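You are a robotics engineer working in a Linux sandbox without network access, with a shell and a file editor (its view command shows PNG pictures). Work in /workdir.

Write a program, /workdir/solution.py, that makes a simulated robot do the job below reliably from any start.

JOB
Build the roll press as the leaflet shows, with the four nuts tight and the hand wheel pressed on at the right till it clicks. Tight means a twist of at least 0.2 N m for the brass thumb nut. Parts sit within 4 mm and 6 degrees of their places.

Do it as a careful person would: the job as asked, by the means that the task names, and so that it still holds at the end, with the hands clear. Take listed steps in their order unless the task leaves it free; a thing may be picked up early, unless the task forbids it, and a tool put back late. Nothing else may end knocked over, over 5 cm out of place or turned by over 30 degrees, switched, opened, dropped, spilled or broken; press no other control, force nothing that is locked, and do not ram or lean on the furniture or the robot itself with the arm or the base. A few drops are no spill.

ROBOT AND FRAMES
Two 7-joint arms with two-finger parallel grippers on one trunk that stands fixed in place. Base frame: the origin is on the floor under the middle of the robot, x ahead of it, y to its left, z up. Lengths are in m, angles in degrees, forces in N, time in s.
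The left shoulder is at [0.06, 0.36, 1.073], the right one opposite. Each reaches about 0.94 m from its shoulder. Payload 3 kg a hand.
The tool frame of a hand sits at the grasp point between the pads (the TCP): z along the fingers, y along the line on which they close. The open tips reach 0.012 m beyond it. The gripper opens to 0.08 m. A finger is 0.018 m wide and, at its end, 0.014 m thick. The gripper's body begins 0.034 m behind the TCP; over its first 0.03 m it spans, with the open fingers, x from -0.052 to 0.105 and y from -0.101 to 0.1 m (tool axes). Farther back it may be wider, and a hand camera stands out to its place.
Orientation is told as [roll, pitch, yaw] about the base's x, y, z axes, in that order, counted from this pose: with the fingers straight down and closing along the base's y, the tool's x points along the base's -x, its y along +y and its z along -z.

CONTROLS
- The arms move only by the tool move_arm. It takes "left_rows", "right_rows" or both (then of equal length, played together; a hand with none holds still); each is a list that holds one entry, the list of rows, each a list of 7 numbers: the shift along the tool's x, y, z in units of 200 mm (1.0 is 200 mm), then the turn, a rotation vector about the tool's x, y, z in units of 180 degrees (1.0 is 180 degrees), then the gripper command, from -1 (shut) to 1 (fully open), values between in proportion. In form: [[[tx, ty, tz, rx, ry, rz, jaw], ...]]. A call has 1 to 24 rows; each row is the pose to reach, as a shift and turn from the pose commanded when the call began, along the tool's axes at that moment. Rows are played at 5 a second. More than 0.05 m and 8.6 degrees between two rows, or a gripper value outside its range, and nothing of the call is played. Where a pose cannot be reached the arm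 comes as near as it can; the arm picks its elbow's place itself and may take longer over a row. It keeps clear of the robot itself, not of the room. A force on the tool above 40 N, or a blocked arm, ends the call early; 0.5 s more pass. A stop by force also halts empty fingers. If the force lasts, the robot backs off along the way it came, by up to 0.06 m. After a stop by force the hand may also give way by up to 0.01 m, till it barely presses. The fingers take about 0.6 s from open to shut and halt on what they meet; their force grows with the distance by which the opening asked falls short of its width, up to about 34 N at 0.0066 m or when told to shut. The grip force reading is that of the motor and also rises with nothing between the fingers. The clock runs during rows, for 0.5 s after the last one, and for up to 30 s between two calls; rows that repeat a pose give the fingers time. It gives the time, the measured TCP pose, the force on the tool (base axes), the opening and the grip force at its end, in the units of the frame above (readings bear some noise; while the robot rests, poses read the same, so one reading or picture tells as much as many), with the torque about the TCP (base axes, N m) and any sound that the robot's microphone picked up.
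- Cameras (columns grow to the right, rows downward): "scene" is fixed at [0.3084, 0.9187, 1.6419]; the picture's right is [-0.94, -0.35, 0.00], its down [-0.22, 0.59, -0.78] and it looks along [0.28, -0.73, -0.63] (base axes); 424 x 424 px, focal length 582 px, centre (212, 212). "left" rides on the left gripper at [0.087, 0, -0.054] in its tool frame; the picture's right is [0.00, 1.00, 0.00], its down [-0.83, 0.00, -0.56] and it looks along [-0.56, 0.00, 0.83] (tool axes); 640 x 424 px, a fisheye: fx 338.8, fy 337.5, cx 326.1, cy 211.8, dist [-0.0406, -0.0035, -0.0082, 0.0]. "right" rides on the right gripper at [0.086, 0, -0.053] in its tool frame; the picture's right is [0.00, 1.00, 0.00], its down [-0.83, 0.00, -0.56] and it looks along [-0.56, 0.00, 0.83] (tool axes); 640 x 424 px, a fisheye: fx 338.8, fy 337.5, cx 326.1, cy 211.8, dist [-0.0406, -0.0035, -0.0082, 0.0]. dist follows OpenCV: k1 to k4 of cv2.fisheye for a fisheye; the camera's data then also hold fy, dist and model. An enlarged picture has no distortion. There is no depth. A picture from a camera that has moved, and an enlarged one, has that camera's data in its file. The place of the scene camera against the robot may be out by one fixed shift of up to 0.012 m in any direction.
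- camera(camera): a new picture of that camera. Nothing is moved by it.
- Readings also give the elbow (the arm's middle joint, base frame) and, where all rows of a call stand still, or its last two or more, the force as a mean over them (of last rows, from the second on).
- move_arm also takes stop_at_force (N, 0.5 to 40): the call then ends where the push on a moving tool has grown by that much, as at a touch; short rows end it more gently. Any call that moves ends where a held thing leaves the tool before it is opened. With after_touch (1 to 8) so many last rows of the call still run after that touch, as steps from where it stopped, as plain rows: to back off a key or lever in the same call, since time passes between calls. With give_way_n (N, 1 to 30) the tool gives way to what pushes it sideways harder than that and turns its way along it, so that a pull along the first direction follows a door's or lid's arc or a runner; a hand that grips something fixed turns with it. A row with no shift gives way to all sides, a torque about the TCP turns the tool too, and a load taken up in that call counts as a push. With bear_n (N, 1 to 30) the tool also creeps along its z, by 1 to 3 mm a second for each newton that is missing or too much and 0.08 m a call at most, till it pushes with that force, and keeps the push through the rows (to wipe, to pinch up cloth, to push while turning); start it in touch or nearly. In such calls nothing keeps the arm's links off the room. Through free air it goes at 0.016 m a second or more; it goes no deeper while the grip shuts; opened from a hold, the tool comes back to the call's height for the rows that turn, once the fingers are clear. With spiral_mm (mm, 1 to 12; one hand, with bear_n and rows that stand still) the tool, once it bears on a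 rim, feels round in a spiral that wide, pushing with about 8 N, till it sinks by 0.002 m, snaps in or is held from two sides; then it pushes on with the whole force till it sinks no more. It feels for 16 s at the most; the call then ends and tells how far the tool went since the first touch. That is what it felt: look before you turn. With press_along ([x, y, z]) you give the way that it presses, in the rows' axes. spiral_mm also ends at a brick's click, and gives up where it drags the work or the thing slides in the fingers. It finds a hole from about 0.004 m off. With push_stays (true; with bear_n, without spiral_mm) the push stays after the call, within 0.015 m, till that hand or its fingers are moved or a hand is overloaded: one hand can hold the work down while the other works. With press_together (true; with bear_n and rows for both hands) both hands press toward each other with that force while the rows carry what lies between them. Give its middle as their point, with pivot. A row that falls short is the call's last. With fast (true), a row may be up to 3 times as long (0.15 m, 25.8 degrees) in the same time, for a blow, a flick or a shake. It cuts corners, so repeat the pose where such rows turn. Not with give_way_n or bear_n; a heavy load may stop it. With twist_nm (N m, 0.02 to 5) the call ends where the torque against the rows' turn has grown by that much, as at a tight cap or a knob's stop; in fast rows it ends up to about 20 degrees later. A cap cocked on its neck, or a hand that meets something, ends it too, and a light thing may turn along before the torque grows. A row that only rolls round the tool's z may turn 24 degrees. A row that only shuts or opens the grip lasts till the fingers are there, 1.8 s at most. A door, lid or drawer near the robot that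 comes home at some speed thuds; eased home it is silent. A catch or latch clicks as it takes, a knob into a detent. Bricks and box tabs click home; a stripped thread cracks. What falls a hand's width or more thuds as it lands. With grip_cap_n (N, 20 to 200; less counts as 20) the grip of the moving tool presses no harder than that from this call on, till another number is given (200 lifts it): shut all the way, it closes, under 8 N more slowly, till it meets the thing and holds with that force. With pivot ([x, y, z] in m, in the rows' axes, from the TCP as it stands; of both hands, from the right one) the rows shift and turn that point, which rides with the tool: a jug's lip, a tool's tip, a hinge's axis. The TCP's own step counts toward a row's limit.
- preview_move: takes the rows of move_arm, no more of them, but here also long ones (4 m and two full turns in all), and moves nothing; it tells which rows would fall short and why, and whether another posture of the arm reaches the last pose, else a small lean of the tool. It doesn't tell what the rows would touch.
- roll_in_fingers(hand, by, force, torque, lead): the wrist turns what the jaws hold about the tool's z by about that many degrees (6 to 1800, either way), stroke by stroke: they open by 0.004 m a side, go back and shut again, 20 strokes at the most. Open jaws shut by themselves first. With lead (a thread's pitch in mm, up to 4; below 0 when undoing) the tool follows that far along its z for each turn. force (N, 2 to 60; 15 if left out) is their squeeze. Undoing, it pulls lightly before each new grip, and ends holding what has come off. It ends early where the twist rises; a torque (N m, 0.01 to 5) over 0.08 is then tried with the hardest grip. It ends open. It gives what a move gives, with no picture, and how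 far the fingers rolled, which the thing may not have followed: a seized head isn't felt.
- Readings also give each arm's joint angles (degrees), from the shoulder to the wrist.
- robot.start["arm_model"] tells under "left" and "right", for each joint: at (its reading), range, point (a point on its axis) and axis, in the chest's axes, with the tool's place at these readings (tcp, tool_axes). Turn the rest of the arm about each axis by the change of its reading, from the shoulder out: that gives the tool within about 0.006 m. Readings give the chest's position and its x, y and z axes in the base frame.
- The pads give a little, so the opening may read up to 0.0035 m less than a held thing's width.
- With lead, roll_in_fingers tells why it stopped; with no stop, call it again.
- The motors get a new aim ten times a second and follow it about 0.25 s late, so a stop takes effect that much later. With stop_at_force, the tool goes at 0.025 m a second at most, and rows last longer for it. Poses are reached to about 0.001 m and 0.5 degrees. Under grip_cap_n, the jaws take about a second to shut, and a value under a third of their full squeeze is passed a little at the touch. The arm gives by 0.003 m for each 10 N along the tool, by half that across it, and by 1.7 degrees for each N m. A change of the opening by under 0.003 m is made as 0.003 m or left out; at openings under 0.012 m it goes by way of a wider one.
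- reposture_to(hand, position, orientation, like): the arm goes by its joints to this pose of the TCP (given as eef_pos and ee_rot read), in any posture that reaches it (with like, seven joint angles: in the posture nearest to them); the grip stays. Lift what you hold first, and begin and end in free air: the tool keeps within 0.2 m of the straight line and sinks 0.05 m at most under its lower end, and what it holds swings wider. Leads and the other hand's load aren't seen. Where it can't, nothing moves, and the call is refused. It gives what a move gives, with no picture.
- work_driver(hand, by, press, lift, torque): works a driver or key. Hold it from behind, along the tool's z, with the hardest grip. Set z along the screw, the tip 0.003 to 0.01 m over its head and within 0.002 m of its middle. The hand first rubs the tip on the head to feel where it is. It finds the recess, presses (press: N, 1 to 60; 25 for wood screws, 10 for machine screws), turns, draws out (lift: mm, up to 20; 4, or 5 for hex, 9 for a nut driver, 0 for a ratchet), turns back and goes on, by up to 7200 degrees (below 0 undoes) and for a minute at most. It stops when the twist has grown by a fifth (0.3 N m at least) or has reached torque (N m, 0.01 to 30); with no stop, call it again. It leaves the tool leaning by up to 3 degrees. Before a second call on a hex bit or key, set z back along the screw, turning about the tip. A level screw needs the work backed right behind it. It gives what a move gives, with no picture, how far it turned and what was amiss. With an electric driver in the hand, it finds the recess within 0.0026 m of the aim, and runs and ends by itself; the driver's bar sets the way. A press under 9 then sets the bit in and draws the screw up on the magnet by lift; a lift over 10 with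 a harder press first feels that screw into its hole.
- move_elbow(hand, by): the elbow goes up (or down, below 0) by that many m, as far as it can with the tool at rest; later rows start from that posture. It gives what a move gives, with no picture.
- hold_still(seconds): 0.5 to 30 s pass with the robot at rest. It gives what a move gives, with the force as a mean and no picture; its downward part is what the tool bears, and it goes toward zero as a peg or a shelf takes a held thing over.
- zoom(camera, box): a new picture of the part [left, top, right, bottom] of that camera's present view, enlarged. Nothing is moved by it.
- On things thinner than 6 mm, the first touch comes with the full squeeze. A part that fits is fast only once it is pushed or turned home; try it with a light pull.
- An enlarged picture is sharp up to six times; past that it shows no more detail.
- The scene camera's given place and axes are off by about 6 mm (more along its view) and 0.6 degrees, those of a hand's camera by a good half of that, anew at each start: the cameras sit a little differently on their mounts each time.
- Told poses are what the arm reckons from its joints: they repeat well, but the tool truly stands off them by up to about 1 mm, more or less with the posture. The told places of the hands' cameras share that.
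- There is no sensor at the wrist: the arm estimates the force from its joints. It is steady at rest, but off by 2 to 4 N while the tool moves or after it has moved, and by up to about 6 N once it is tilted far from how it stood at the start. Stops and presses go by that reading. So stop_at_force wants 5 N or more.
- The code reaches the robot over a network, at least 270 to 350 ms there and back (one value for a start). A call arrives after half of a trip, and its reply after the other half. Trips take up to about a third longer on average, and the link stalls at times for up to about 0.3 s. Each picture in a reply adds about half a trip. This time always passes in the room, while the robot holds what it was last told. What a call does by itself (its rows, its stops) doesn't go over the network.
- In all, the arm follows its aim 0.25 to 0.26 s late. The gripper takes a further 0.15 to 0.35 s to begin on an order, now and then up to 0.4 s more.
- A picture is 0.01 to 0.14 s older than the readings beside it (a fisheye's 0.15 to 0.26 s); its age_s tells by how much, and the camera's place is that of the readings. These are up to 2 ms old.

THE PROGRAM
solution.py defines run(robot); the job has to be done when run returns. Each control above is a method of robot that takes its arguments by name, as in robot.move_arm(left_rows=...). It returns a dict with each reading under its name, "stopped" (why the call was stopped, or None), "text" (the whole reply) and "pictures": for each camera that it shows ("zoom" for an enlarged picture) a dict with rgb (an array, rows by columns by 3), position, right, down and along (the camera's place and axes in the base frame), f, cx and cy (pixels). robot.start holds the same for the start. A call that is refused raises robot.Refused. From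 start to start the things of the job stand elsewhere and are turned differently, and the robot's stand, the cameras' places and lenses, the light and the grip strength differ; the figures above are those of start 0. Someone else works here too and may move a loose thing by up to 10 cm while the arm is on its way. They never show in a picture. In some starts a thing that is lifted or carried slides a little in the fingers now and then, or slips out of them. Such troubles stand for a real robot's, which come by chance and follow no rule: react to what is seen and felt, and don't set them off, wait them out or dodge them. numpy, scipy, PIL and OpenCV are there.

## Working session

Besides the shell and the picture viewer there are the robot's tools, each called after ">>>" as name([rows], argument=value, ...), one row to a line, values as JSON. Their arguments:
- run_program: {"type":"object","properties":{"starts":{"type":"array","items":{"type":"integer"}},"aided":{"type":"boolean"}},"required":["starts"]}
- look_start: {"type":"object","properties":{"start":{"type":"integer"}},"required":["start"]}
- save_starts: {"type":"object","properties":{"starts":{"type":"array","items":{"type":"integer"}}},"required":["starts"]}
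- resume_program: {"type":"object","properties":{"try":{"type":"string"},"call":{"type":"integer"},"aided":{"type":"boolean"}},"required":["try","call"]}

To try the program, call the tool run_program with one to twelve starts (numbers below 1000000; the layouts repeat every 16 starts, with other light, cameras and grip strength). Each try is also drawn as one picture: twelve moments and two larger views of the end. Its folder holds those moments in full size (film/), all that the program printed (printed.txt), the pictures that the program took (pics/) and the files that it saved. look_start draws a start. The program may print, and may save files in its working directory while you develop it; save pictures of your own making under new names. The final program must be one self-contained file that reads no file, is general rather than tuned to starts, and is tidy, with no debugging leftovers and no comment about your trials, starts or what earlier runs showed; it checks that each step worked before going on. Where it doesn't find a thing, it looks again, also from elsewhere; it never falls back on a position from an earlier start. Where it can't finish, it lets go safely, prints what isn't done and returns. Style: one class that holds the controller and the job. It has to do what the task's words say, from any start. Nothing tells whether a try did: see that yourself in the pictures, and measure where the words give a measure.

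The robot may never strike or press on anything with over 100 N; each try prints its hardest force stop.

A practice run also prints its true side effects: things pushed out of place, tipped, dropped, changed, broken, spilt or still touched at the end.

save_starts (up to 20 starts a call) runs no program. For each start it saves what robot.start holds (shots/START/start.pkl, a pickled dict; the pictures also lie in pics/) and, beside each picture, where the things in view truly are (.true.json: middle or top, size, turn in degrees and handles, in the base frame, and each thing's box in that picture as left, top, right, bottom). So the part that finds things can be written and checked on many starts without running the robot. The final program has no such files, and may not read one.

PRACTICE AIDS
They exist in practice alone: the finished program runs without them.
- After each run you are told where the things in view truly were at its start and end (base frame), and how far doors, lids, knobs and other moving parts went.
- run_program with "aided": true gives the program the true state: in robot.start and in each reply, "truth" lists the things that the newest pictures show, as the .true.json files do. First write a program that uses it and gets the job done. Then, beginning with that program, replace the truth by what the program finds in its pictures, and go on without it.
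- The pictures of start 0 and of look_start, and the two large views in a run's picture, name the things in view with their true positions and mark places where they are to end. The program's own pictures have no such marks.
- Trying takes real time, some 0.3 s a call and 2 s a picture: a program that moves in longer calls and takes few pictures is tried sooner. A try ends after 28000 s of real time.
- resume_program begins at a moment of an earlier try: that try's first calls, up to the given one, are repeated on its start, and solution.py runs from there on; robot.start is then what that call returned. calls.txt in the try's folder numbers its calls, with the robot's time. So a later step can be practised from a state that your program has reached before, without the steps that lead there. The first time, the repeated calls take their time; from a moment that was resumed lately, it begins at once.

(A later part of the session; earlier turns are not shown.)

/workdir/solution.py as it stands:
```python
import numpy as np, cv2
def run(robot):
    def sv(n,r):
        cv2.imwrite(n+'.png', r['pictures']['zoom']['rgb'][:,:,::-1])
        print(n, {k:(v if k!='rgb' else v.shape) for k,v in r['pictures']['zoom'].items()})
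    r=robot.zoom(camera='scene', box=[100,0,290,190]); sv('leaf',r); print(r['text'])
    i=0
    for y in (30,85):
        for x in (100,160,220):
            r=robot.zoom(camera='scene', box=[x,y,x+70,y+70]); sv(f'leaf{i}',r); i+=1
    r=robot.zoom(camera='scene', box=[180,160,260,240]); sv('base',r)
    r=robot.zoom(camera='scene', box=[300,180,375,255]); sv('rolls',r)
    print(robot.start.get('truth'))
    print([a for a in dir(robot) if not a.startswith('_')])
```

```bash
cd /workdir; ls -R runs/002_start12 | head -50; cat runs/002_start12/calls.txt; cd runs/002_start12; D=$(dirname $(find . -name leaf0.png)); python3 -c "
import cv2,numpy as np
d='$D/'
ims=[cv2.imread(d+f'leaf{i}.png') for i in range(6)]
cv2.imwrite('/workdir/v/leaf.png',np.vstack([np.hstack(ims[:3]),np.hstack(ims[3:])]))
ims=[cv2.imread(d+f'{i}.png') for i in ['leaf','base','rolls']]
cv2.imwrite('/workdir/v/o.png',np.hstack(ims))
"
```

```text
runs/002_start12:
base.png
calls.txt
film
film.png
leaf.png
leaf0.png
leaf1.png
leaf2.png
leaf3.png
leaf4.png
leaf5.png
pics
printed.txt
rolls.png
solution.py

runs/002_start12/film:
00_0s.png
01_0s.png
02_0s.png
03_0s.png
04_0s.png
05_0s.png
06_5s.png
07_5s.png
08_5s.png
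09_5s.png
10_5s.png
11_5s.png

runs/002_start12/pics:
000_left.json
000_left.png
000_right.json
000_right.png
000_scene.json
000_scene.png
001_zoom.json
001_zoom.png
002_zoom.json
002_zoom.png
003_zoom.json
003_zoom.png
004_zoom.json
004_zoom.png
005_zoom.json
005_zoom.png
006_zoom.json
006_zoom.png
1 0.2 s zoom
2 0.7 s zoom
3 1.2 s zoom
4 1.8 s zoom
5 2.2 s zoom
6 2.8 s zoom
7 3.3 s zoom
8 3.9 s zoom
9 4.4 s zoom
```

View /workdir/v/leaf.png

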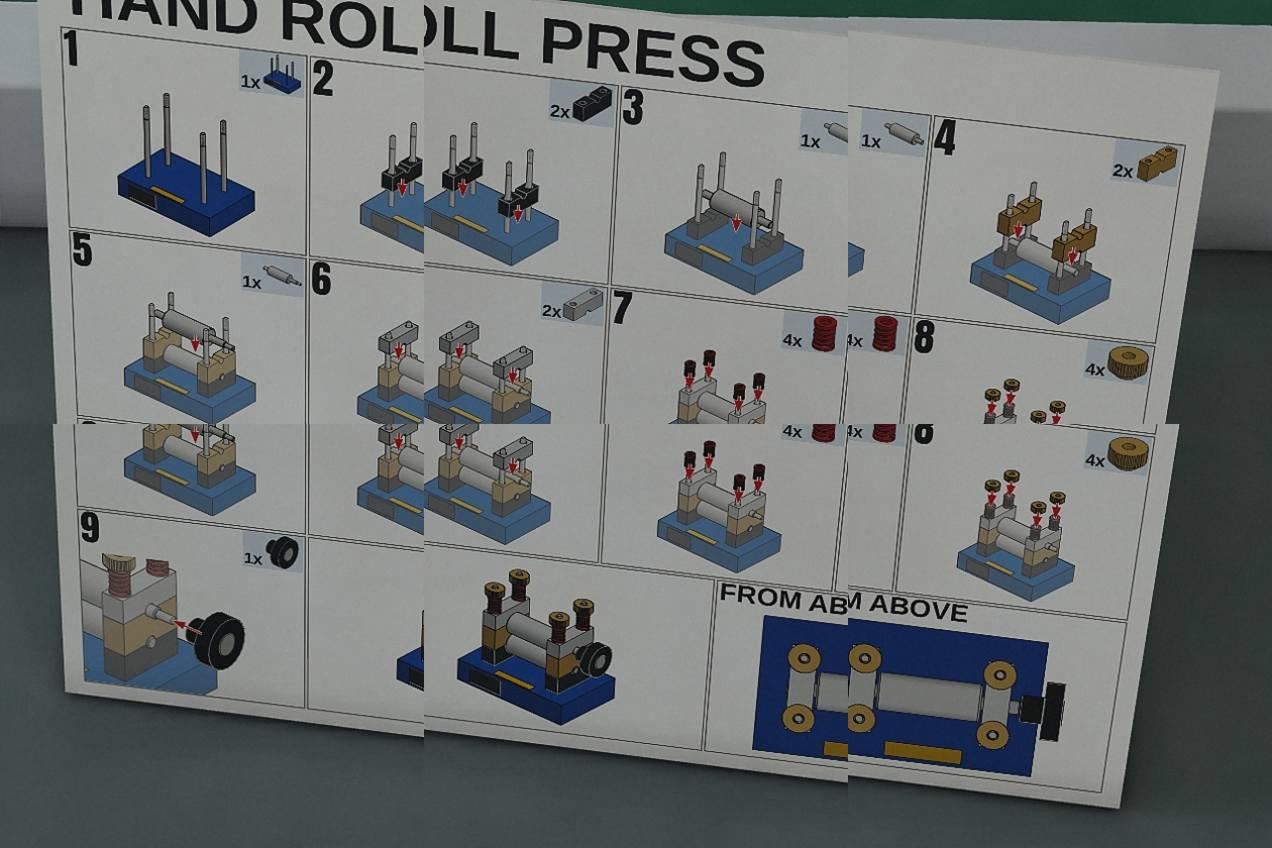

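View /workdir/v/o.png

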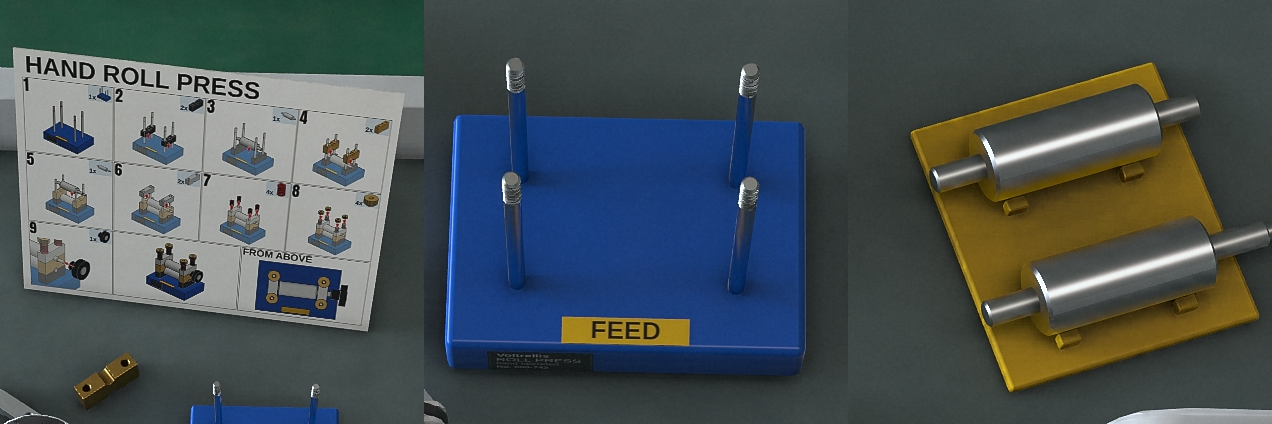

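```bash
cd /workdir; mkdir -p dev; cat > dev/lib0.py <<'E'
import numpy as np, cv2, pickle, time
from scipy.spatial.transform import Rotation as Rot
R0=np.diag([-1.,1.,-1.])
def rpy(r,p,y): return Rot.from_euler('xyz',[r,p,y],degrees=True).as_matrix()@R0
class X:
    def __init__(s,robot):
        s.r=robot; s.last=robot.start; s.cmd={}; s.jaw={}; s.n=0
        for h in ('left','right'):
            s.cmd[h]=s.pose(h); s.jaw[h]=1.0
    def pose(s,h):
        return np.array(s.last[h+'_eef_pos']), rpy(*s.last[h+'_ee_rot'])
    def rows(s,h,poses,jaw):
        p0,Ra=s.cmd[h]
        return [[*(Ra.T@(p-p0)/0.2),*(Rot.from_matrix(Ra.T@R).as_rotvec()/np.pi),jaw] for p,R in poses]
    def move(s,h,p,R=None,jaw=None,step=0.045,astep=8,hold=0,**kw):
        p=np.array(p,float); p0,Ra=s.cmd[h]
        if R is None: R=Ra
        if jaw is not None: s.jaw[h]=jaw
        rv=Rot.from_matrix(Ra.T@R).as_rotvec()
        n=int(max(1,np.ceil(np.linalg.norm(p-p0)/step),np.ceil(np.degrees(np.linalg.norm(rv))/astep)))
        poses=[(p0+(p-p0)*i/n,Ra@Rot.from_rotvec(rv*i/n).as_matrix()) for i in range(1,n+1)]+[(p,R)]*hold
        while poses:
            ch,poses=poses[:24],poses[24:]
            rows=[[float(v) for v in r] for r in s.rows(h,ch,s.jaw[h])]
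            s.last=s.r.move_arm(**{h+'_rows':[rows]},**kw)
            s.cmd[h]=ch[-1]
            if s.last['stopped']:
                print('STOP',s.last['stopped']); s.cmd[h]=s.pose(h); break
        return s.last
    def info(s,h,tag=''):
        L=s.last; p,R=s.pose(h)
        print(tag,h,'t',L['t'],'p',p,'rot',L[h+'_ee_rot'],'err',np.round((p-s.cmd[h][0])*1000,1),np.round(np.degrees(Rot.from_matrix(R@s.cmd[h][1].T).as_rotvec()),2),'F',L[h+'_contact_force'],'T',L[h+'_wrist_torque'],'w',L[h+'_grip_width'],L[h+'_grasp_force'],'q',L[h+'_joint angles'])
    def pic(s,h,name,box=None):
        r=s.r.camera(camera=h) if box is None else s.r.zoom(camera=h,box=[int(b) for b in box])
        pc=r['pictures'][h if box is None else 'zoom']
        pc=dict(pc); pc['readings']={k:v for k,v in s.last.items() if k not in('pictures','text')}; pc['truth']=r.get('truth')
        cv2.imwrite(name+'.png',pc['rgb'][:,:,::-1]); pickle.dump(pc,open(name+'.pkl','wb'))
        return pc
    def look(s,h,target,dist,yaw=0,el=90):
        # camera axis at elevation el, pointing at target
        R=rpy(0,90-34.25-el if False else (el-55.75),yaw)
        along=R@np.array([-0.5627,0,0.8266])
        c=np.array(target)-dist*along
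        return s.move(h,c-R@np.array([0.087,0,-0.054]),R,hold=1)
def proj(pc,P):
    d=np.array(P)-pc['position']; x,y,z=d@pc['right'],d@pc['down'],d@pc['along']
    if pc.get('model')=='fisheye':
        r=np.hypot(x,y); th=np.arctan2(r,z); k=pc['dist']; td=th*(1+k[0]*th**2+k[1]*th**4+k[2]*th**6+k[3]*th**8)
        return np.array([pc['cx']+pc['f']*td*x/(r+1e-12),pc['cy']+pc['fy']*td*y/(r+1e-12)])
    return np.array([pc['cx']+pc['f']*x/z,pc['cy']+pc['f']*y/z])
E
cat > dev/e1.py <<'E'
def run(robot):
    x=X(robot)
    T={}
    for t in robot.start['truth']: T.setdefault(t['name'],[]).append(t)
    def close(h,name,P,views):
        for i,(yaw,el,d) in enumerate(views):
            x.look(h,P,d,yaw,el); x.info(h,name)
            if i==0 and name=='sad': print(x.last['text'], x.last.keys(), x.last['pictures'].keys())
            pc=x.pic(h,f'{name}{i}')
            u,v=proj(pc,P); w=338*0.055/d
            z=x.pic(h,f'{name}{i}z',[u-w,v-w,u+w,v+w])
            if i==0: print({k:(v if k!='rgb' else v.shape) for k,v in z.items() if k not in('readings','truth')})
        p,R=x.cmd[h]; x.move(h,[p[0],p[1],1.0],R)
    close('left','sad',T['black saddle block'][0]['centre'],[(0,90,0.2),(0,40,0.26)])
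    close('left','mid',T['bronze middle block'][1]['centre'],[(0,90,0.2),(0,40,0.26)])
    close('left','cap',T['silver cap block'][1]['centre'],[(0,90,0.2),(-30,40,0.26)])
    close('left','wheel',[0.645,0.17,0.755],[(0,90,0.2),(0,40,0.26)])
    x.move('left',[0.55,0.4,1.05],rpy(0,0,0))
    close('right','roll',T['long drive roll'][0]['centre'],[(0,90,0.2),(0,40,0.26)])
    close('right','spr',T['red die spring'][1]['centre'],[(0,90,0.2),(0,40,0.26)])
    close('right','nut',T['brass thumb nut'][1]['centre'],[(0,90,0.2),(0,40,0.26)])
E
cat dev/lib0.py dev/e1.py > solution.py
```

```text
(no output)
```

>>> run_program(starts=[12], aided=true)

```text
start 12: the program ran to its end; ended at 66 s after 50 calls; force stops 0; side effects: none; picture: runs/003_start12/film.png
truly, at the start (base frame, m): black saddle block middle [0.638, 0.317, 0.754], turned -78.0 degrees; black saddle block middle [0.673, 0.45, 0.754], turned 154.0 degrees; bronze middle block middle [0.876, 0.285, 0.757], turned 38.0 degrees; bronze middle block middle [0.756, 0.258, 0.757], turned -15.0 degrees; silver cap block middle [0.812, 0.522, 0.752], turned -143.0 degrees; silver cap block middle [0.841, 0.395, 0.752], turned 147.0 degrees; short steel roll middle [0.789, -0.207, 0.763], turned -162.0 degrees; long drive roll middle [0.73, -0.238, 0.763], turned -162.0 degrees; red die spring middle [0.6, 0.01, 0.752], turned 72.0 degrees; red die spring middle [0.772, -0.096, 0.752], turned 92.0 degrees; red die spring middle [0.669, -0.4, 0.752], turned 152.0 degrees; red die spring middle [0.601, -0.058, 0.752], turned -82.0 degrees; brass thumb nut middle [0.635, 0.097, 0.748], turned 82.0 degrees; brass thumb nut middle [0.659, -0.075, 0.748], turned -152.0 degrees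; brass thumb nut middle [0.611, -0.165, 0.748], turned -122.0 degrees; brass thumb nut middle [0.619, -0.272, 0.748], turned -57.0 degrees
truly, at the end (base frame, m): black saddle block middle [0.638, 0.317, 0.754], turned -78.0 degrees; black saddle block middle [0.673, 0.45, 0.754], turned 154.0 degrees; bronze middle block middle [0.876, 0.285, 0.757], turned 38.0 degrees; bronze middle block middle [0.756, 0.258, 0.757], turned -15.0 degrees; silver cap block middle [0.812, 0.522, 0.752], turned -143.0 degrees; silver cap block middle [0.841, 0.395, 0.752], turned 147.0 degrees; short steel roll middle [0.789, -0.207, 0.763], turned -162.0 degrees; long drive roll middle [0.73, -0.238, 0.763], turned -162.0 degrees; red die spring middle [0.6, 0.01, 0.752], turned 72.0 degrees; red die spring middle [0.772, -0.096, 0.752], turned 92.0 degrees; red die spring middle [0.669, -0.4, 0.752], turned 152.0 degrees; red die spring middle [0.601, -0.058, 0.752], turned -82.0 degrees; brass thumb nut middle [0.635, 0.097, 0.748], turned 82.0 degrees; brass thumb nut middle [0.659, -0.075, 0.748], turned -152.0 degrees; brass thumb nut middle [0.611, -0.165, 0.748], turned -122.0 degrees; brass thumb nut middle [0.619, -0.272, 0.748], turned -57.0 degrees
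1.0e+00, -5.0e-04]), 'down': array([0.956 , 0.0029, 0.2933]), 'along': array([ 2.933e-01,  4.000e-04, -9.560e-01]), 'f': 998.3, 'cx': 224.2, 'cy': 48.9, 'age_s': 0.235, 'rgb': (640, 640, 3)}
wheel left t 33.7 p [0.4625 0.1533 0.8464] rot [0.0, -32.6, 0.0] err [-81.7 -16.7 -47.4] [  0.   -16.85   0.  ] F [-1.4, 2.2, -0.7] T [-0.19, -0.12, -0.27] w 0.0799 0.0 q [91.0, 25.7, -54.4, 159.9, 3.7, -20.2, 40.2]
roll right t 41.5 p [ 0.7407 -0.2348  0.895 ] rot [0.0, 30.1, 0.0] err [-30.8   3.2  25.6] [ 0.   -4.15  0.  ] F [0.4, 0.2, -0.2] T [-0.09, 0.0, 0.21] w 0.0799 0.1 q [7.9, 72.5, 3.7, 25.6, 1.5, 111.6, 10.2]
{'position': array([ 0.6926, -0.2339,  0.9852]), 'right': array([4.e-04, 1.e+00, 6.e-04]), 'down': array([ 9.974e-01, -4.000e-04,  7.290e-02]), 'along': array([ 7.290e-02,  6.000e-04, -9.974e-01]), 'f': 1071.4, 'cx': 345.9, 'cy': 206.8, 'age_s': 0.233, 'rgb': (640, 640, 3)}
roll right t 45.4 p [ 0.5967 -0.235   0.9177] rot [-0.1, -20.1, 0.2] err [-32.5   3.   15.9] [-0.09 -4.35  0.17] F [-1.9, 0.8, 0.0] T [0.04, -0.33, -0.14] w 0.0799 0.0 q [14.5, 9.3, -2.7, 139.6, -17.9, 11.9, 28.6]
spr right t 50.7 p [ 0.7476 -0.1188  0.9101] rot [-0.2, 21.0, -0.2] err [-65.9 -22.8  51.7] [ -0.2  -13.25  -0.11] F [-1.2, -1.7, 0.5] T [0.12, -0.23, -0.04] w 0.0799 0.1 q [16.2, 68.9, 4.0, 29.8, 2.7, 101.3, 18.5]
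{'position': array([ 0.6859, -0.1177,  0.9915]), 'right': array([ 0.0016,  1.    , -0.002 ]), 'down': array([ 0.973 , -0.0012,  0.2307]), 'along': array([ 0.2307, -0.0023, -0.973 ]), 'f': 1051.7, 'cx': 215.0, 'cy': 185.0, 'age_s': 0.215, 'rgb': (640, 640, 3)}
spr right t 54.6 p [ 0.6017 -0.1181  0.91  ] rot [0.1, -28.7, -0.1] err [-69.5 -22.1  19.2] [  0.08 -12.95  -0.06] F [-1.5, 0.4, -0.4] T [-0.02, -0.37, -0.24] w 0.0799 0.0 q [44.7, 17.2, -23.6, 132.4, -39.3, 6.6, 61.7]
nut right t 59.6 p [ 0.6386 -0.0974  0.8804] rot [0.2, 21.2, -0.1] err [-61.9 -22.4  26. ] [  0.17 -13.05  -0.19] F [-0.7, -2.5, 0.9] T [0.05, -0.06, 0.08] w 0.0799 0.1 q [30.1, 39.7, -10.0, 87.0, 14.7, 74.3, 14.8]
{'position': array([ 0.5772, -0.0965,  0.9621]), 'right': array([0.0026, 1.    , 0.0042]), 'down': array([ 0.9738, -0.0035,  0.2273]), 'along': array([ 0.2273,  0.0034, -0.9738]), 'f': 1043.3, 'cx': 209.4, 'cy': 156.4, 'age_s': 0.236, 'rgb': (640, 640, 3)}
nut right t 63.4 p [ 0.4926 -0.0976  0.8792] rot [0.3, -29.0, -0.1] err [-65.6 -22.6  -7.6] [ 2.700e-01 -1.325e+01  1.000e-02] F [-2.8, 1.8, 0.7] T [-0.02, -0.24, -0.37] w 0.0799 0.0 q [89.8, 19.7, -61.3, 147.0, -44.6, -2.4, 78.8]
```

```bash
cd /workdir; cut -c1-900 runs/003_start12/printed.txt | head -50
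```

```text
sad left t 1.9 p [0.6793 0.3175 0.8604] rot [0.0, 34.2, -0.2] err [-0.2  0.5  0. ] [-0.   -0.05 -0.2 ] F [1.8, -0.6, 0.7] T [-0.17, 0.06, -0.06] w 0.0799 0.1 q [2.6, 49.7, 1.1, 72.2, 1.0, 92.2, 3.1]
t: 1.9
left_eef_pos: [0.6793, 0.3175, 0.8604]
left_ee_rot: [0.0, 34.2, -0.2]
left_contact_force: [1.8, -0.6, 0.7]
left_wrist_torque: [-0.17, 0.06, -0.06]
left_grip_width: 0.0799
left_grasp_force: 0.1
left_joint angles: [2.6, 49.7, 1.1, 72.2, 1.0, 92.2, 3.1]
left_elbow: [0.3541, 0.3451, 1.2141]
right_eef_pos: [0.5218, -0.2149, 1.0872]
right_ee_rot: [0.0, 0.0, -0.1]
right_contact_force: [-1.5, 0.8, -0.7]
right_wrist_torque: [-0.03, -0.09, -0.04]
right_grip_width: 0.0799
right_grasp_force: 0.0
right_joint angles: [10.2, -11.6, 6.9, 129.2, 1.5, 62.4, 16.3]
right_elbow: [0.0741, -0.3471, 1.399]
left joints allow a turn about the tool's z of: [230.0, -130.0]
chest position: [0.0001, 0.0002, 1.0731]
chest axes: [[1.0, 0.0, 0.0], [0.0, 1.0, -0.0001], [0.0, 0.0001, 1.0]] dict_keys(['stopped', 'text', 't', 'left_eef_pos', 'left_ee_rot', 'left_contact_force', 'left_wrist_torque', 'left_grip_width', 'left_grasp_force', 'left_joint angles', 'left_elbow', 'right_eef_pos', 'right_ee_rot', 'right_contact_force', 'right_wrist_torque', 'right_grip_width', 'right_grasp_force', 'right_joint angles', 'right_elbow', "left joints allow a turn about the tool's z of", 'chest position', 'chest axes', 'truth', 'pictures']) dict_keys([])
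{'position': array([0.6368, 0.3175, 0.9529]), 'right': array([3.6e-03, 1.0e+00, 8.0e-04]), 'down': array([ 1.    , -0.0036,  0.003 ]), 'along': array([ 3.e-03,  8.e-04, -1.e+00]), 'f': 1094.3, 'cx': 325.7, 'cy': 319.1, 'age_s': 0.26, 'rgb': (640, 640, 3)}
sad left t 5.4 p [0.5367 0.3168 0.8929] rot [0.1, -15.9, 0.1] err [-0.5 -0.2  0.1] [ 0.1  -0.15  0.13] F [-0.6, 1.0, -1.0] T [-0.11, -0.19, -0.02] w 0.0799 0.2 q [5.6, 3.8, -1.3, 151.6, -7.7, 8.9, 11.8]
mid left t 10.8 p [0.7582 0.2668 0.8837] rot [-0.1, 26.7, -0.1] err [-39.3   8.8  20.3] [-0.09 -7.55 -0.05] F [1.5, 1.1, 1.0] T [-0.23, 0.05, 0.01] w 0.0799 0.1 q [6.4, 74.9, 1.0, 22.5, 2.3, 109.1, 7.0]
{'position': array([0.704 , 0.267 , 0.9698]), 'right': array([ 1.1e-03,  1.0e+00, -9.0e-04]), 'down': array([ 0.9915, -0.001 ,  0.1305]), 'along': array([ 0.1305, -0.001 , -0.9915]), 'f': 1063.5, 'cx': 371.4, 'cy': 189.0, 'age_s': 0.235, 'rgb': (640, 640, 3)}
mid left t 14.8 p [0.6122 0.2668 0.8978] rot [0.1, -23.2, 0.2] err [-43.    8.8   2. ] [ 0.11 -7.45  0.23] F [0.7, 2.0, 0.9] T [-0.24, 0.11, -0.18] w 0.0799 0.1 q [18.3, 13.6, -10.3, 139.6, -16.0, 4.3, 24.7]
cap left t 20.1 p [0.7974 0.3784 0.9102] rot [-0.2, 17.4, -0.1] err [-85.1 -16.6  51.8] [-2.000e-01 -1.685e+01 -1.000e-02] F [0.8, -1.1, 1.3] T [0.02, 0.0, -0.01] w 0.0799 0.1 q [1.2, 66.9, -7.5, 33.6, 6.3, 97.1, -3.1]
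{'position': array([0.7301, 0.379 , 0.9868]), 'right': array([ 6.0e-04,  1.0e+00, -3.2e-03]), 'down': array([9.568e-01, 4.000e-04, 2.906e-01]), 'along': array([ 0.2906, -0.0032, -0.9568]), 'f': 1045.6, 'cx': 239.7, 'cy': 142.8, 'age_s': 0.25, 'rgb': (640, 640, 3)}
cap left t 24.1 p [0.6647 0.429  0.9041] rot [9.6, -29.8, -33.7] err [-89.  -16.4  13.3] [  0.14 -16.59   0.05] F [0.8, 1.4, 0.3] T [-0.06, 0.15, -0.07] w 0.0799 0.1 q [-23.2, 20.1, 21.2, 129.0, 49.7, 4.1, -85.0]
wheel left t 29.4 p [0.6083 0.153  0.8568] rot [0.0, 17.3, 0.2] err [-78.2 -17.   -4.6] [  0.03 -16.95   0.2 ] F [1.5, 0.5, 1.3] T [-0.08, 0.07, -0.01] w 0.0799 0.1 q [5.8, 32.2, 14.7, 105.0, -2.4, 60.1, 21.1]
{'position': array([0.5408, 0.1535, 0.9333]), 'right': array([-2.9e-03,  1.0e+00, -5.0e-04]), 'down': array([0.956 , 0.0029, 0.2933]), 'along': array([ 2.933e-01,  4.000e-04, -9.560e-01]), 'f': 998.3, 'cx': 224.2, 'cy': 48.9, 'age_s': 0.235, 'rgb': (640, 640, 3)}
wheel left t 33.7 p [0.4625 0.1533 0.8464] rot [0.0, -32.6, 0.0] err [-81.7 -16.7 -47.4] [  0.   -16.85   0.  ] F [-1.4, 2.2, -0.7] T [-0.19, -0.12, -0.27] w 0.0799 0.0 q [91.0, 25.7, -54.4, 159.9, 3.7, -20.2, 40.2]
roll right t 41.5 p [ 0.7407 -0.2348  0.895 ] rot [0.0, 30.1, 0.0] err [-30.8   3.2  25.6] [ 0.   -4.15  0.  ] F [0.4, 0.2, -0.2] T [-0.09, 0.0, 0.21] w 0.0799 0.1 q [7.9, 72.5, 3.7, 25.6, 1.5, 111.6, 10.2]
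{'position': array([ 0.6926, -0.2339,  0.9852]), 'right': array([4.e-04, 1.e+00, 6.e-04]), 'down': array([ 9.974e-01, -4.000e-04,  7.290e-02]), 'along': array([ 7.290e-02,  6.000e-04, -9.974e-01]), 'f': 1071.4, 'cx': 345.9, 'cy': 206.8, 'age_s': 0.233, 'rgb': (640, 640, 3)}
roll right t 45.4 p [ 0.5967 -0.235   0.9177] rot [-0.1, -20.1, 0.2] err [-32.5   3.   15.9] [-0.09 -4.35  0.17] F [-1.9, 0.8, 0.0] T [0.04, -0.33, -0.14] w 0.0799 0.0 q [14.5, 9.3, -2.7, 139.6, -17.9, 11.9, 28.6]
spr right t 50.7 p [ 0.7476 -0.1188  0.9101] rot [-0.2, 21.0, -0.2] err [-65.9 -22.8  51.7] [ -0.2  -13.25  -0.11] F [-1.2, -1.7, 0.5] T [0.12, -0.23, -0.04] w 0.0799 0.1 q [16.2, 68.9, 4.0, 29.8, 2.7, 101.3, 18.5]
{'position': array([ 0.6859, -0.1177,  0.9915]), 'right': array([ 0.0016,  1.    , -0.002 ]), 'down': array([ 0.973 , -0.0012,  0.2307]), 'along': array([ 0.2307, -0.0023, -0.973 ]), 'f': 1051.7, 'cx': 215.0, 'cy': 185.0, 'age_s': 0.215, 'rgb': (640, 640, 3)}
spr right t 54.6 p [ 0.6017 -0.1181  0.91  ] rot [0.1, -28.7, -0.1] err [-69.5 -22.1  19.2] [  0.08 -12.95  -0.06] F [-1.5, 0.4, -0.4] T [-0.02, -0.37, -0.24] w 0.0799 0.0 q [44.7, 17.2, -23.6, 132.4, -39.3, 6.6, 61.7]
nut right t 59.6 p [ 0.6386 -0.0974  0.8804] rot [0.2, 21.2, -0.1] err [-61.9 -22.4  26. ] [  0.17 -13.05  -0.19] F [-0.7, -2.5, 0.9] T [0.05, -0.06, 0.08] w 0.0799 0.1 q [30.1, 39.7, -10.0, 87.0, 14.7, 74.3, 14.8]
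{'position': array([ 0.5772, -0.0965,  0.9621]), 'right': array([0.0026, 1.    , 0.0042]), 'down': array([ 0.9738, -0.0035,  0.2273]), 'along': array([ 0.2273,  0.0034, -0.9738]), 'f': 1043.3, 'cx': 209.4, 'cy': 156.4, 'age_s': 0.236, 'rgb': (640, 640, 3)}
nut right t 63.4 p [ 0.4926 -0.0976  0.8792] rot [0.3, -29.0, -0.1] err [-65.6 -22.6  -7.6] [ 2.700e-01 -1.325e+01  1.000e-02] F [-2.8, 1.8, 0.7] T [-0.02, -0.24, -0.37] w 0.0799 0.0 q [89.8, 19.7, -61.3, 147.0, -44.6, -2.4, 78.8]
```

```bash
cd /workdir; cat > dev/mont.py <<'E'
import sys,cv2,numpy as np
out,cols,size=sys.argv[1],int(sys.argv[2]),int(sys.argv[3])
ims=[]
for f in sys.argv[4:]:
    im=cv2.imread(f); s=size/im.shape[1]; im=cv2.resize(im,None,fx=s,fy=s,interpolation=cv2.INTER_AREA if s<1 else cv2.INTER_CUBIC)
    cv2.putText(im,f.split('/')[-1][:-4],(3,14),0,0.5,(0,255,255),1); ims.append(im)
H=max(i.shape[0] for i in ims); W=max(i.shape[1] for i in ims)
ims=[cv2.copyMakeBorder(i,0,H-i.shape[0],0,W-i.shape[1],0) for i in ims]
while len(ims)%cols: ims.append(np.zeros_like(ims[0]))
cv2.imwrite(out,np.vstack([np.hstack(ims[r:r+cols]) for r in range(0,len(ims),cols)]))
E
python3 dev/mont.py v/a.png 4 420 runs/003_start12/*z.png
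```

```text
(no output)
```

View /workdir/v/a.png

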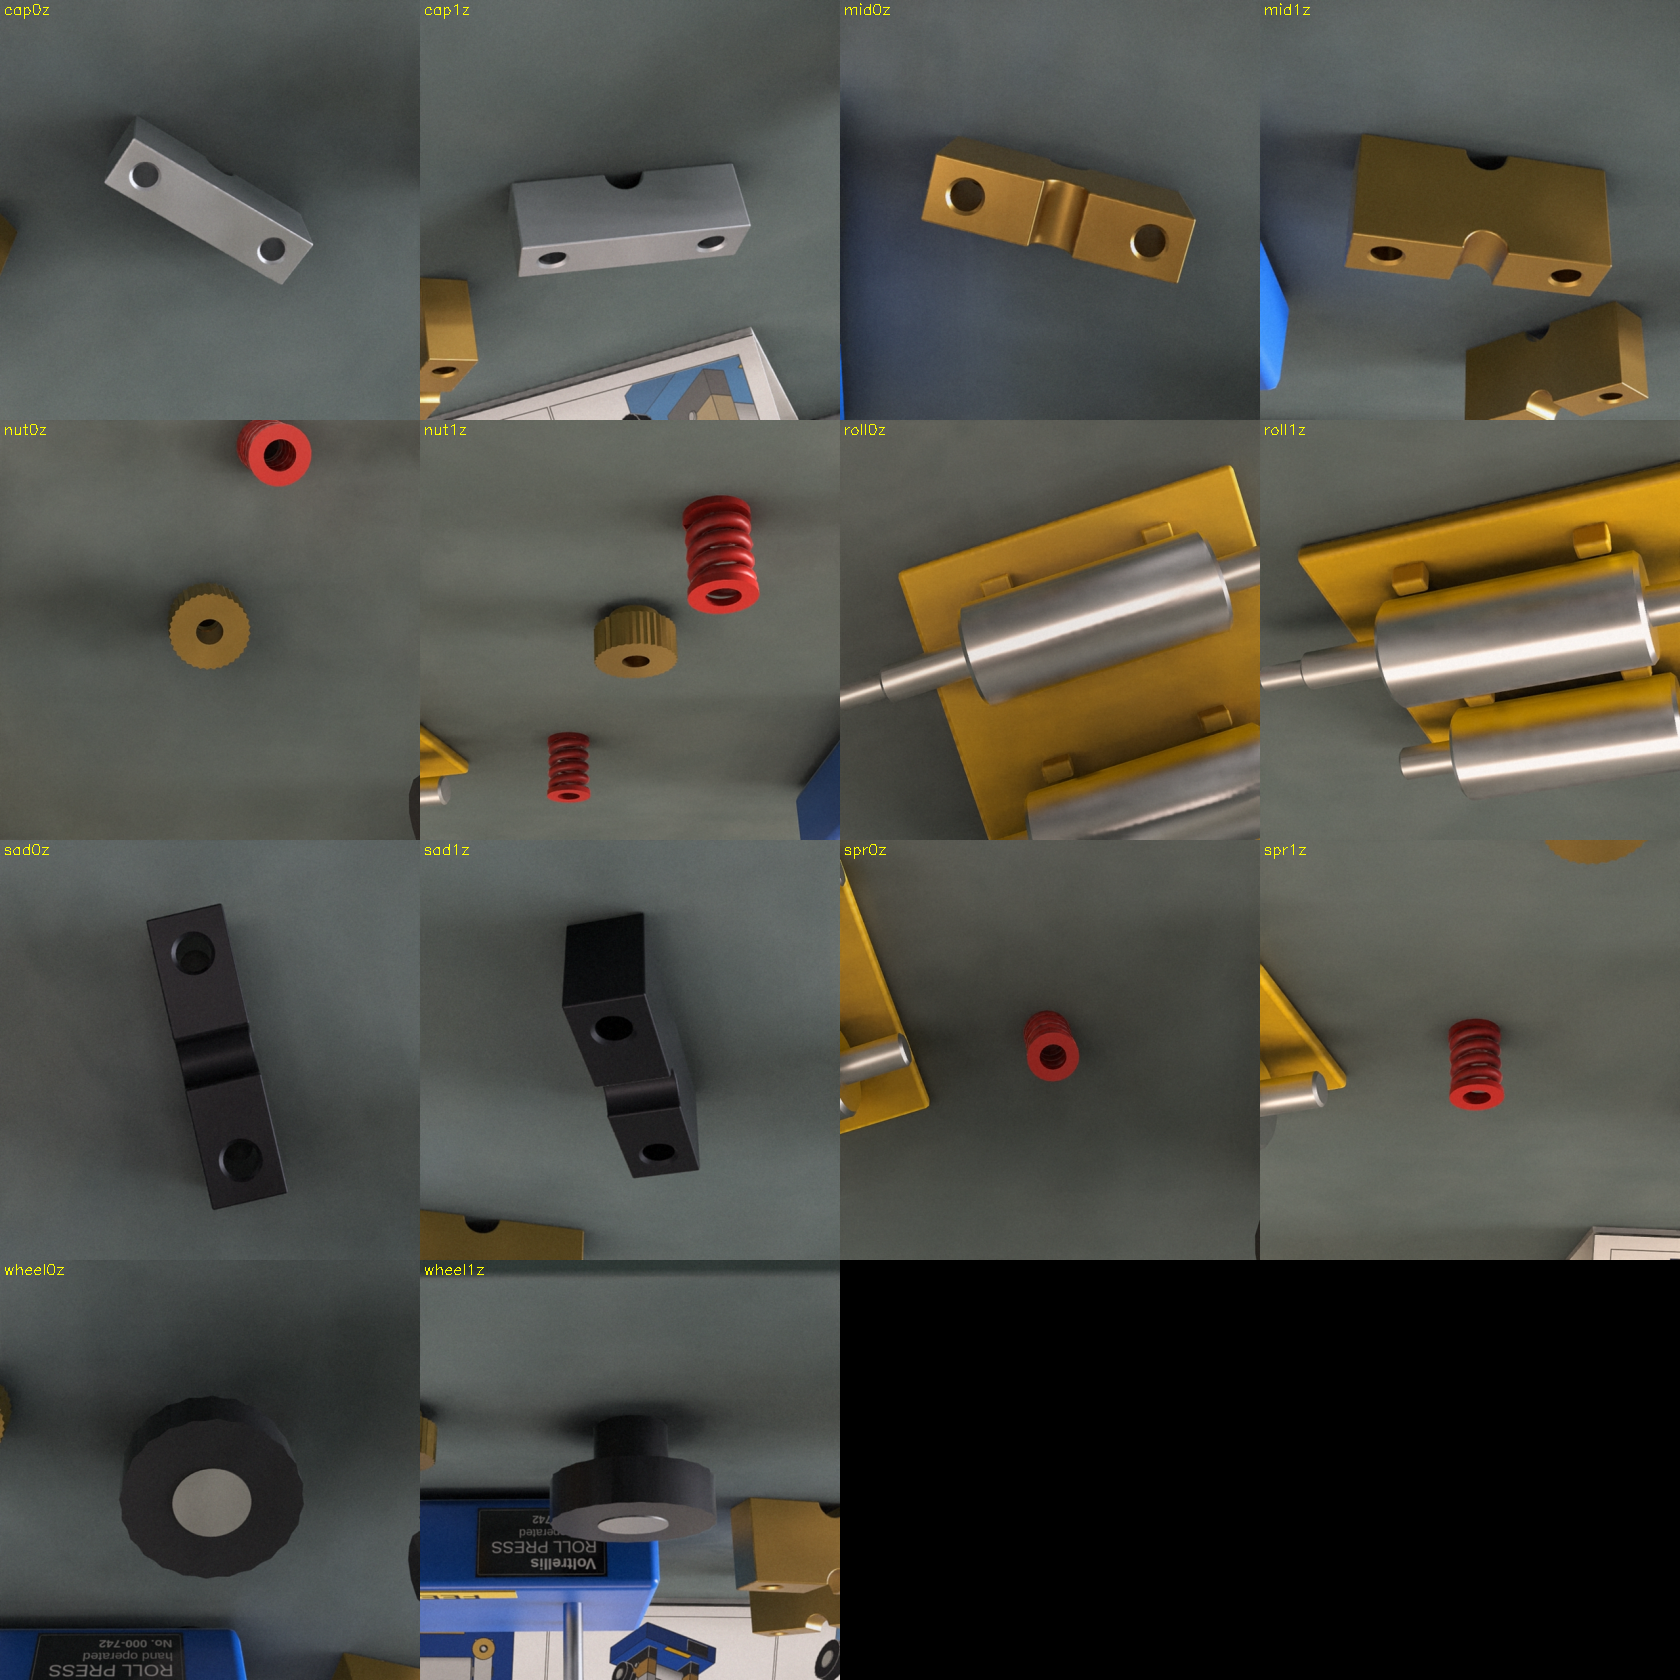

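```bash
cd /workdir; python3 - <<'E'
s=open('dev/lib0.py').read()
s=s.replace("""s.cmd[h]=s.pose(h); break
""","""s.cmd[h]=s.pose(h); break
            if np.linalg.norm(s.pose(h)[0]-s.cmd[h][0])>0.003 and not kw:
                print('SHORT',s.last['text'][:300].split('left_eef')[0], s.pose(h)[0]-s.cmd[h][0]); s.cmd[h]=s.pose(h); break
""")
s="import numpy as np\nnp.set_printoptions(suppress=True,precision=4,linewidth=200)\n"+s
open('dev/lib0.py','w').write(s)
E
cat > dev/e1.py <<'E'
def run(robot):
    x=X(robot)
    def close(h,name,P,views,half=0.055):
        for i,(yaw,el,d) in enumerate(views):
            x.look(h,P,d,yaw,el); x.info(h,name)
            pc=x.pic(h,f'{name}{i}')
            u,v=proj(pc,P); w=338*half/d
            z=x.pic(h,f'{name}{i}z',[u-w,v-w,u+w,v+w])
    B=[0.755,0.105,0.83]
    x.move('right',[0.5,-0.4,1.05])
    close('left','base',B,[(0,75,0.27),(0,40,0.33),(-45,50,0.3),(-80,60,0.3),(30,60,0.3)],0.1)
    x.move('left',[0.55,0.12,0.97],rpy(0,0,0))
    # right camera looks at left gripper
    x.move('right',[0.55,-0.2,1.0],rpy(0,0,0))
    x.look('right',[0.53,0.12,1.03],0.36,90,20); x.info('right'); x.pic('right','g0'); x.pic('right','g0z',[200,90,450,340])
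    x.move('left',[0.55,0.12,0.97],rpy(0,0,90)); x.info('left');x.pic('right','g1z',[200,90,450,340])
    x.move('left',[0.55,0.12,0.97],rpy(0,0,-90)); x.info('left');x.pic('right','g2z',[200,90,450,340])
    x.move('left',[0.55,0.12,0.97],rpy(-60,0,0)); x.info('left');x.pic('right','g3z',[200,90,450,340])
    x.pic('left','f0'); x.move('left',[0.55,0.12,0.97],jaw=-0.5,hold=4);x.pic('left','f1'); x.pic('left','f1z',[226,224,426,424])
    x.move('left',[0.55,0.12,0.97],jaw=-1,hold=4);x.pic('left','f2z',[226,224,426,424])
E
cat dev/lib0.py dev/e1.py > solution.py
```

```text
(no output)
```

>>> run_program(starts=[12])

```text
start 12: the program ran to its end; ended at 52 s after 33 calls; force stops 0; side effects: none; picture: runs/004_start12/film.png
truly, at the start (base frame, m): black saddle block middle [0.638, 0.317, 0.754], turned -78.0 degrees; black saddle block middle [0.673, 0.45, 0.754], turned 154.0 degrees; bronze middle block middle [0.876, 0.285, 0.757], turned 38.0 degrees; bronze middle block middle [0.756, 0.258, 0.757], turned -15.0 degrees; silver cap block middle [0.812, 0.522, 0.752], turned -143.0 degrees; silver cap block middle [0.841, 0.395, 0.752], turned 147.0 degrees; short steel roll middle [0.789, -0.207, 0.763], turned -162.0 degrees; long drive roll middle [0.73, -0.238, 0.763], turned -162.0 degrees; red die spring middle [0.6, 0.01, 0.752], turned 72.0 degrees; red die spring middle [0.772, -0.096, 0.752], turned 92.0 degrees; red die spring middle [0.669, -0.4, 0.752], turned 152.0 degrees; red die spring middle [0.601, -0.058, 0.752], turned -82.0 degrees; brass thumb nut middle [0.635, 0.097, 0.748], turned 82.0 degrees; brass thumb nut middle [0.659, -0.075, 0.748], turned -152.0 degrees; brass thumb nut middle [0.611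, -0.165, 0.748], turned -122.0 degrees; brass thumb nut middle [0.619, -0.272, 0.748], turned -57.0 degrees
truly, at the end (base frame, m): black saddle block middle [0.638, 0.317, 0.754], turned -78.0 degrees; black saddle block middle [0.673, 0.45, 0.754], turned 154.0 degrees; bronze middle block middle [0.876, 0.285, 0.757], turned 38.0 degrees; bronze middle block middle [0.756, 0.258, 0.757], turned -15.0 degrees; silver cap block middle [0.812, 0.522, 0.752], turned -143.0 degrees; silver cap block middle [0.841, 0.395, 0.752], turned 147.0 degrees; short steel roll middle [0.789, -0.207, 0.763], turned -162.0 degrees; long drive roll middle [0.73, -0.238, 0.763], turned -162.0 degrees; red die spring middle [0.6, 0.01, 0.752], turned 72.0 degrees; red die spring middle [0.772, -0.096, 0.752], turned 92.0 degrees; red die spring middle [0.669, -0.4, 0.752], turned 152.0 degrees; red die spring middle [0.601, -0.058, 0.752], turned -82.0 degrees; brass thumb nut middle [0.635, 0.097, 0.748], turned 82.0 degrees; brass thumb nut middle [0.659, -0.075, 0.748], turned -152.0 degrees; brass thumb nut middle [0.611, -0.165, 0.748], turned -122.0 degrees; brass thumb nut middle [0.619, -0.272, 0.748], turned -57.0 degrees
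SHORT t: 5.0
 [-0.0092  0.0081  0.0001]
base left t 5.0 p [0.7403 0.1131 1.0112] rot [0.1, 18.2, 0.1] err [0. 0. 0.] [0. 0. 0.] F [1.6, 0.9, 1.3] T [-0.24, 0.11, 0.04] w 0.0799 0.0 q [16.0, 60.7, 6.8, 30.2, 0.3, 106.5, 20.4]
base left t 8.5 p [0.6005 0.106  1.0141] rot [-0.3, -15.7, 0.2] err [-0.1  1.   0.3] [-0.29  0.05  0.12] F [0.3, 2.3, 2.0] T [-0.2, 0.07, -0.02] w 0.0799 0.1 q [20.2, 6.1, 6.0, 124.1, -12.4, 36.1, 35.4]
base left t 12.0 p [0.684  0.177  1.0145] rot [-0.3, -5.8, -45.2] err [ 0.3  0.7 -0.3] [-0.25  0.18 -0.23] F [1.5, 1.1, 0.9] T [-0.09, 0.17, 0.01] w 0.0799 0.0 q [7.8, 18.1, 8.7, 104.3, 0.5, 52.8, -29.6]
base left t 15.2 p [0.7435 0.1719 1.0293] rot [0.0, 4.0, -80.1] err [ 0.2  0.7 -0.2] [-0.25 -0.04 -0.1 ] F [-0.3, 0.4, 1.6] T [-0.07, -0.15, 0.02] w 0.0799 0.0 q [8.2, 32.8, 10.9, 78.0, -9.9, 71.8, -59.3]
base left t 20.1 p [0.6969 0.0725 1.0295] rot [0.1, 4.3, 30.1] err [ 0.1  1.1 -0. ] [0.06 0.09 0.09] F [0.4, -0.2, 0.8] T [-0.01, 0.0, 0.0] w 0.0799 0.1 q [24.5, 30.8, -1.4, 80.5, 4.3, 71.4, 51.9]
 right t 29.9 p [ 0.5298 -0.1164  1.1604] rot [0.0, -35.9, 90.1] err [-0.2 -0.3  0.2] [0.15 0.   0.1 ] F [-2.3, -1.7, 0.1] T [0.22, -0.28, -0.29] w 0.0799 0.0 q [23.1, -12.1, -4.9, 124.8, 38.3, 61.0, -89.2]
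 left t 34.1 p [0.5501 0.1212 0.9701] rot [0.3, 0.2, 90.3] err [0.1 1.2 0.1] [-0.2  0.3  0.3] F [0.5, 1.3, 1.0] T [-0.26, 0.04, 0.01] w 0.0799 0.1 q [28.1, 6.9, -2.2, 125.8, 0.7, 47.6, 115.7]
 left t 40.2 p [0.5494 0.1206 0.9699] rot [-0.3, 0.0, -90.3] err [-0.6  0.6 -0.1] [ 0.   0.3 -0.3] F [1.1, 1.7, -0.1] T [-0.27, 0.1, 0.16] w 0.0799 0.2 q [16.9, 6.9, 9.2, 125.8, -1.3, 47.6, -63.3]
 left t 44.5 p [0.5504 0.1208 0.97  ] rot [-60.1, 0.2, -0.1] err [0.4 0.8 0. ] [-0.1  0.2 -0.1] F [-0.5, 0.9, 2.4] T [-0.13, -0.07, -0.11] w 0.0799 0.1 q [3.7, 9.1, 8.4, 131.9, 77.3, 59.1, -44.1]
```

```bash
cd /workdir; R=$(ls -d runs/* | tail -1); cut -c1-300 $R/printed.txt; python3 dev/mont.py v/a.png 3 560 $R/base*z.png $R/base0.png; python3 dev/mont.py v/b.png 3 560 $R/g*z.png $R/f0.png $R/f1.png $R/f?z.png
```

```text
SHORT t: 5.0
 [-0.0092  0.0081  0.0001]
base left t 5.0 p [0.7403 0.1131 1.0112] rot [0.1, 18.2, 0.1] err [0. 0. 0.] [0. 0. 0.] F [1.6, 0.9, 1.3] T [-0.24, 0.11, 0.04] w 0.0799 0.0 q [16.0, 60.7, 6.8, 30.2, 0.3, 106.5, 20.4]
base left t 8.5 p [0.6005 0.106  1.0141] rot [-0.3, -15.7, 0.2] err [-0.1  1.   0.3] [-0.29  0.05  0.12] F [0.3, 2.3, 2.0] T [-0.2, 0.07, -0.02] w 0.0799 0.1 q [20.2, 6.1, 6.0, 124.1, -12.4, 36.1, 35.4]
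base left t 12.0 p [0.684  0.177  1.0145] rot [-0.3, -5.8, -45.2] err [ 0.3  0.7 -0.3] [-0.25  0.18 -0.23] F [1.5, 1.1, 0.9] T [-0.09, 0.17, 0.01] w 0.0799 0.0 q [7.8, 18.1, 8.7, 104.3, 0.5, 52.8, -29.6]
base left t 15.2 p [0.7435 0.1719 1.0293] rot [0.0, 4.0, -80.1] err [ 0.2  0.7 -0.2] [-0.25 -0.04 -0.1 ] F [-0.3, 0.4, 1.6] T [-0.07, -0.15, 0.02] w 0.0799 0.0 q [8.2, 32.8, 10.9, 78.0, -9.9, 71.8, -59.3]
base left t 20.1 p [0.6969 0.0725 1.0295] rot [0.1, 4.3, 30.1] err [ 0.1  1.1 -0. ] [0.06 0.09 0.09] F [0.4, -0.2, 0.8] T [-0.01, 0.0, 0.0] w 0.0799 0.1 q [24.5, 30.8, -1.4, 80.5, 4.3, 71.4, 51.9]
 right t 29.9 p [ 0.5298 -0.1164  1.1604] rot [0.0, -35.9, 90.1] err [-0.2 -0.3  0.2] [0.15 0.   0.1 ] F [-2.3, -1.7, 0.1] T [0.22, -0.28, -0.29] w 0.0799 0.0 q [23.1, -12.1, -4.9, 124.8, 38.3, 61.0, -89.2]
 left t 34.1 p [0.5501 0.1212 0.9701] rot [0.3, 0.2, 90.3] err [0.1 1.2 0.1] [-0.2  0.3  0.3] F [0.5, 1.3, 1.0] T [-0.26, 0.04, 0.01] w 0.0799 0.1 q [28.1, 6.9, -2.2, 125.8, 0.7, 47.6, 115.7]
 left t 40.2 p [0.5494 0.1206 0.9699] rot [-0.3, 0.0, -90.3] err [-0.6  0.6 -0.1] [ 0.   0.3 -0.3] F [1.1, 1.7, -0.1] T [-0.27, 0.1, 0.16] w 0.0799 0.2 q [16.9, 6.9, 9.2, 125.8, -1.3, 47.6, -63.3]
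 left t 44.5 p [0.5504 0.1208 0.97  ] rot [-60.1, 0.2, -0.1] err [0.4 0.8 0. ] [-0.1  0.2 -0.1] F [-0.5, 0.9, 2.4] T [-0.13, -0.07, -0.11] w 0.0799 0.1 q [3.7, 9.1, 8.4, 131.9, 77.3, 59.1, -44.1]
```

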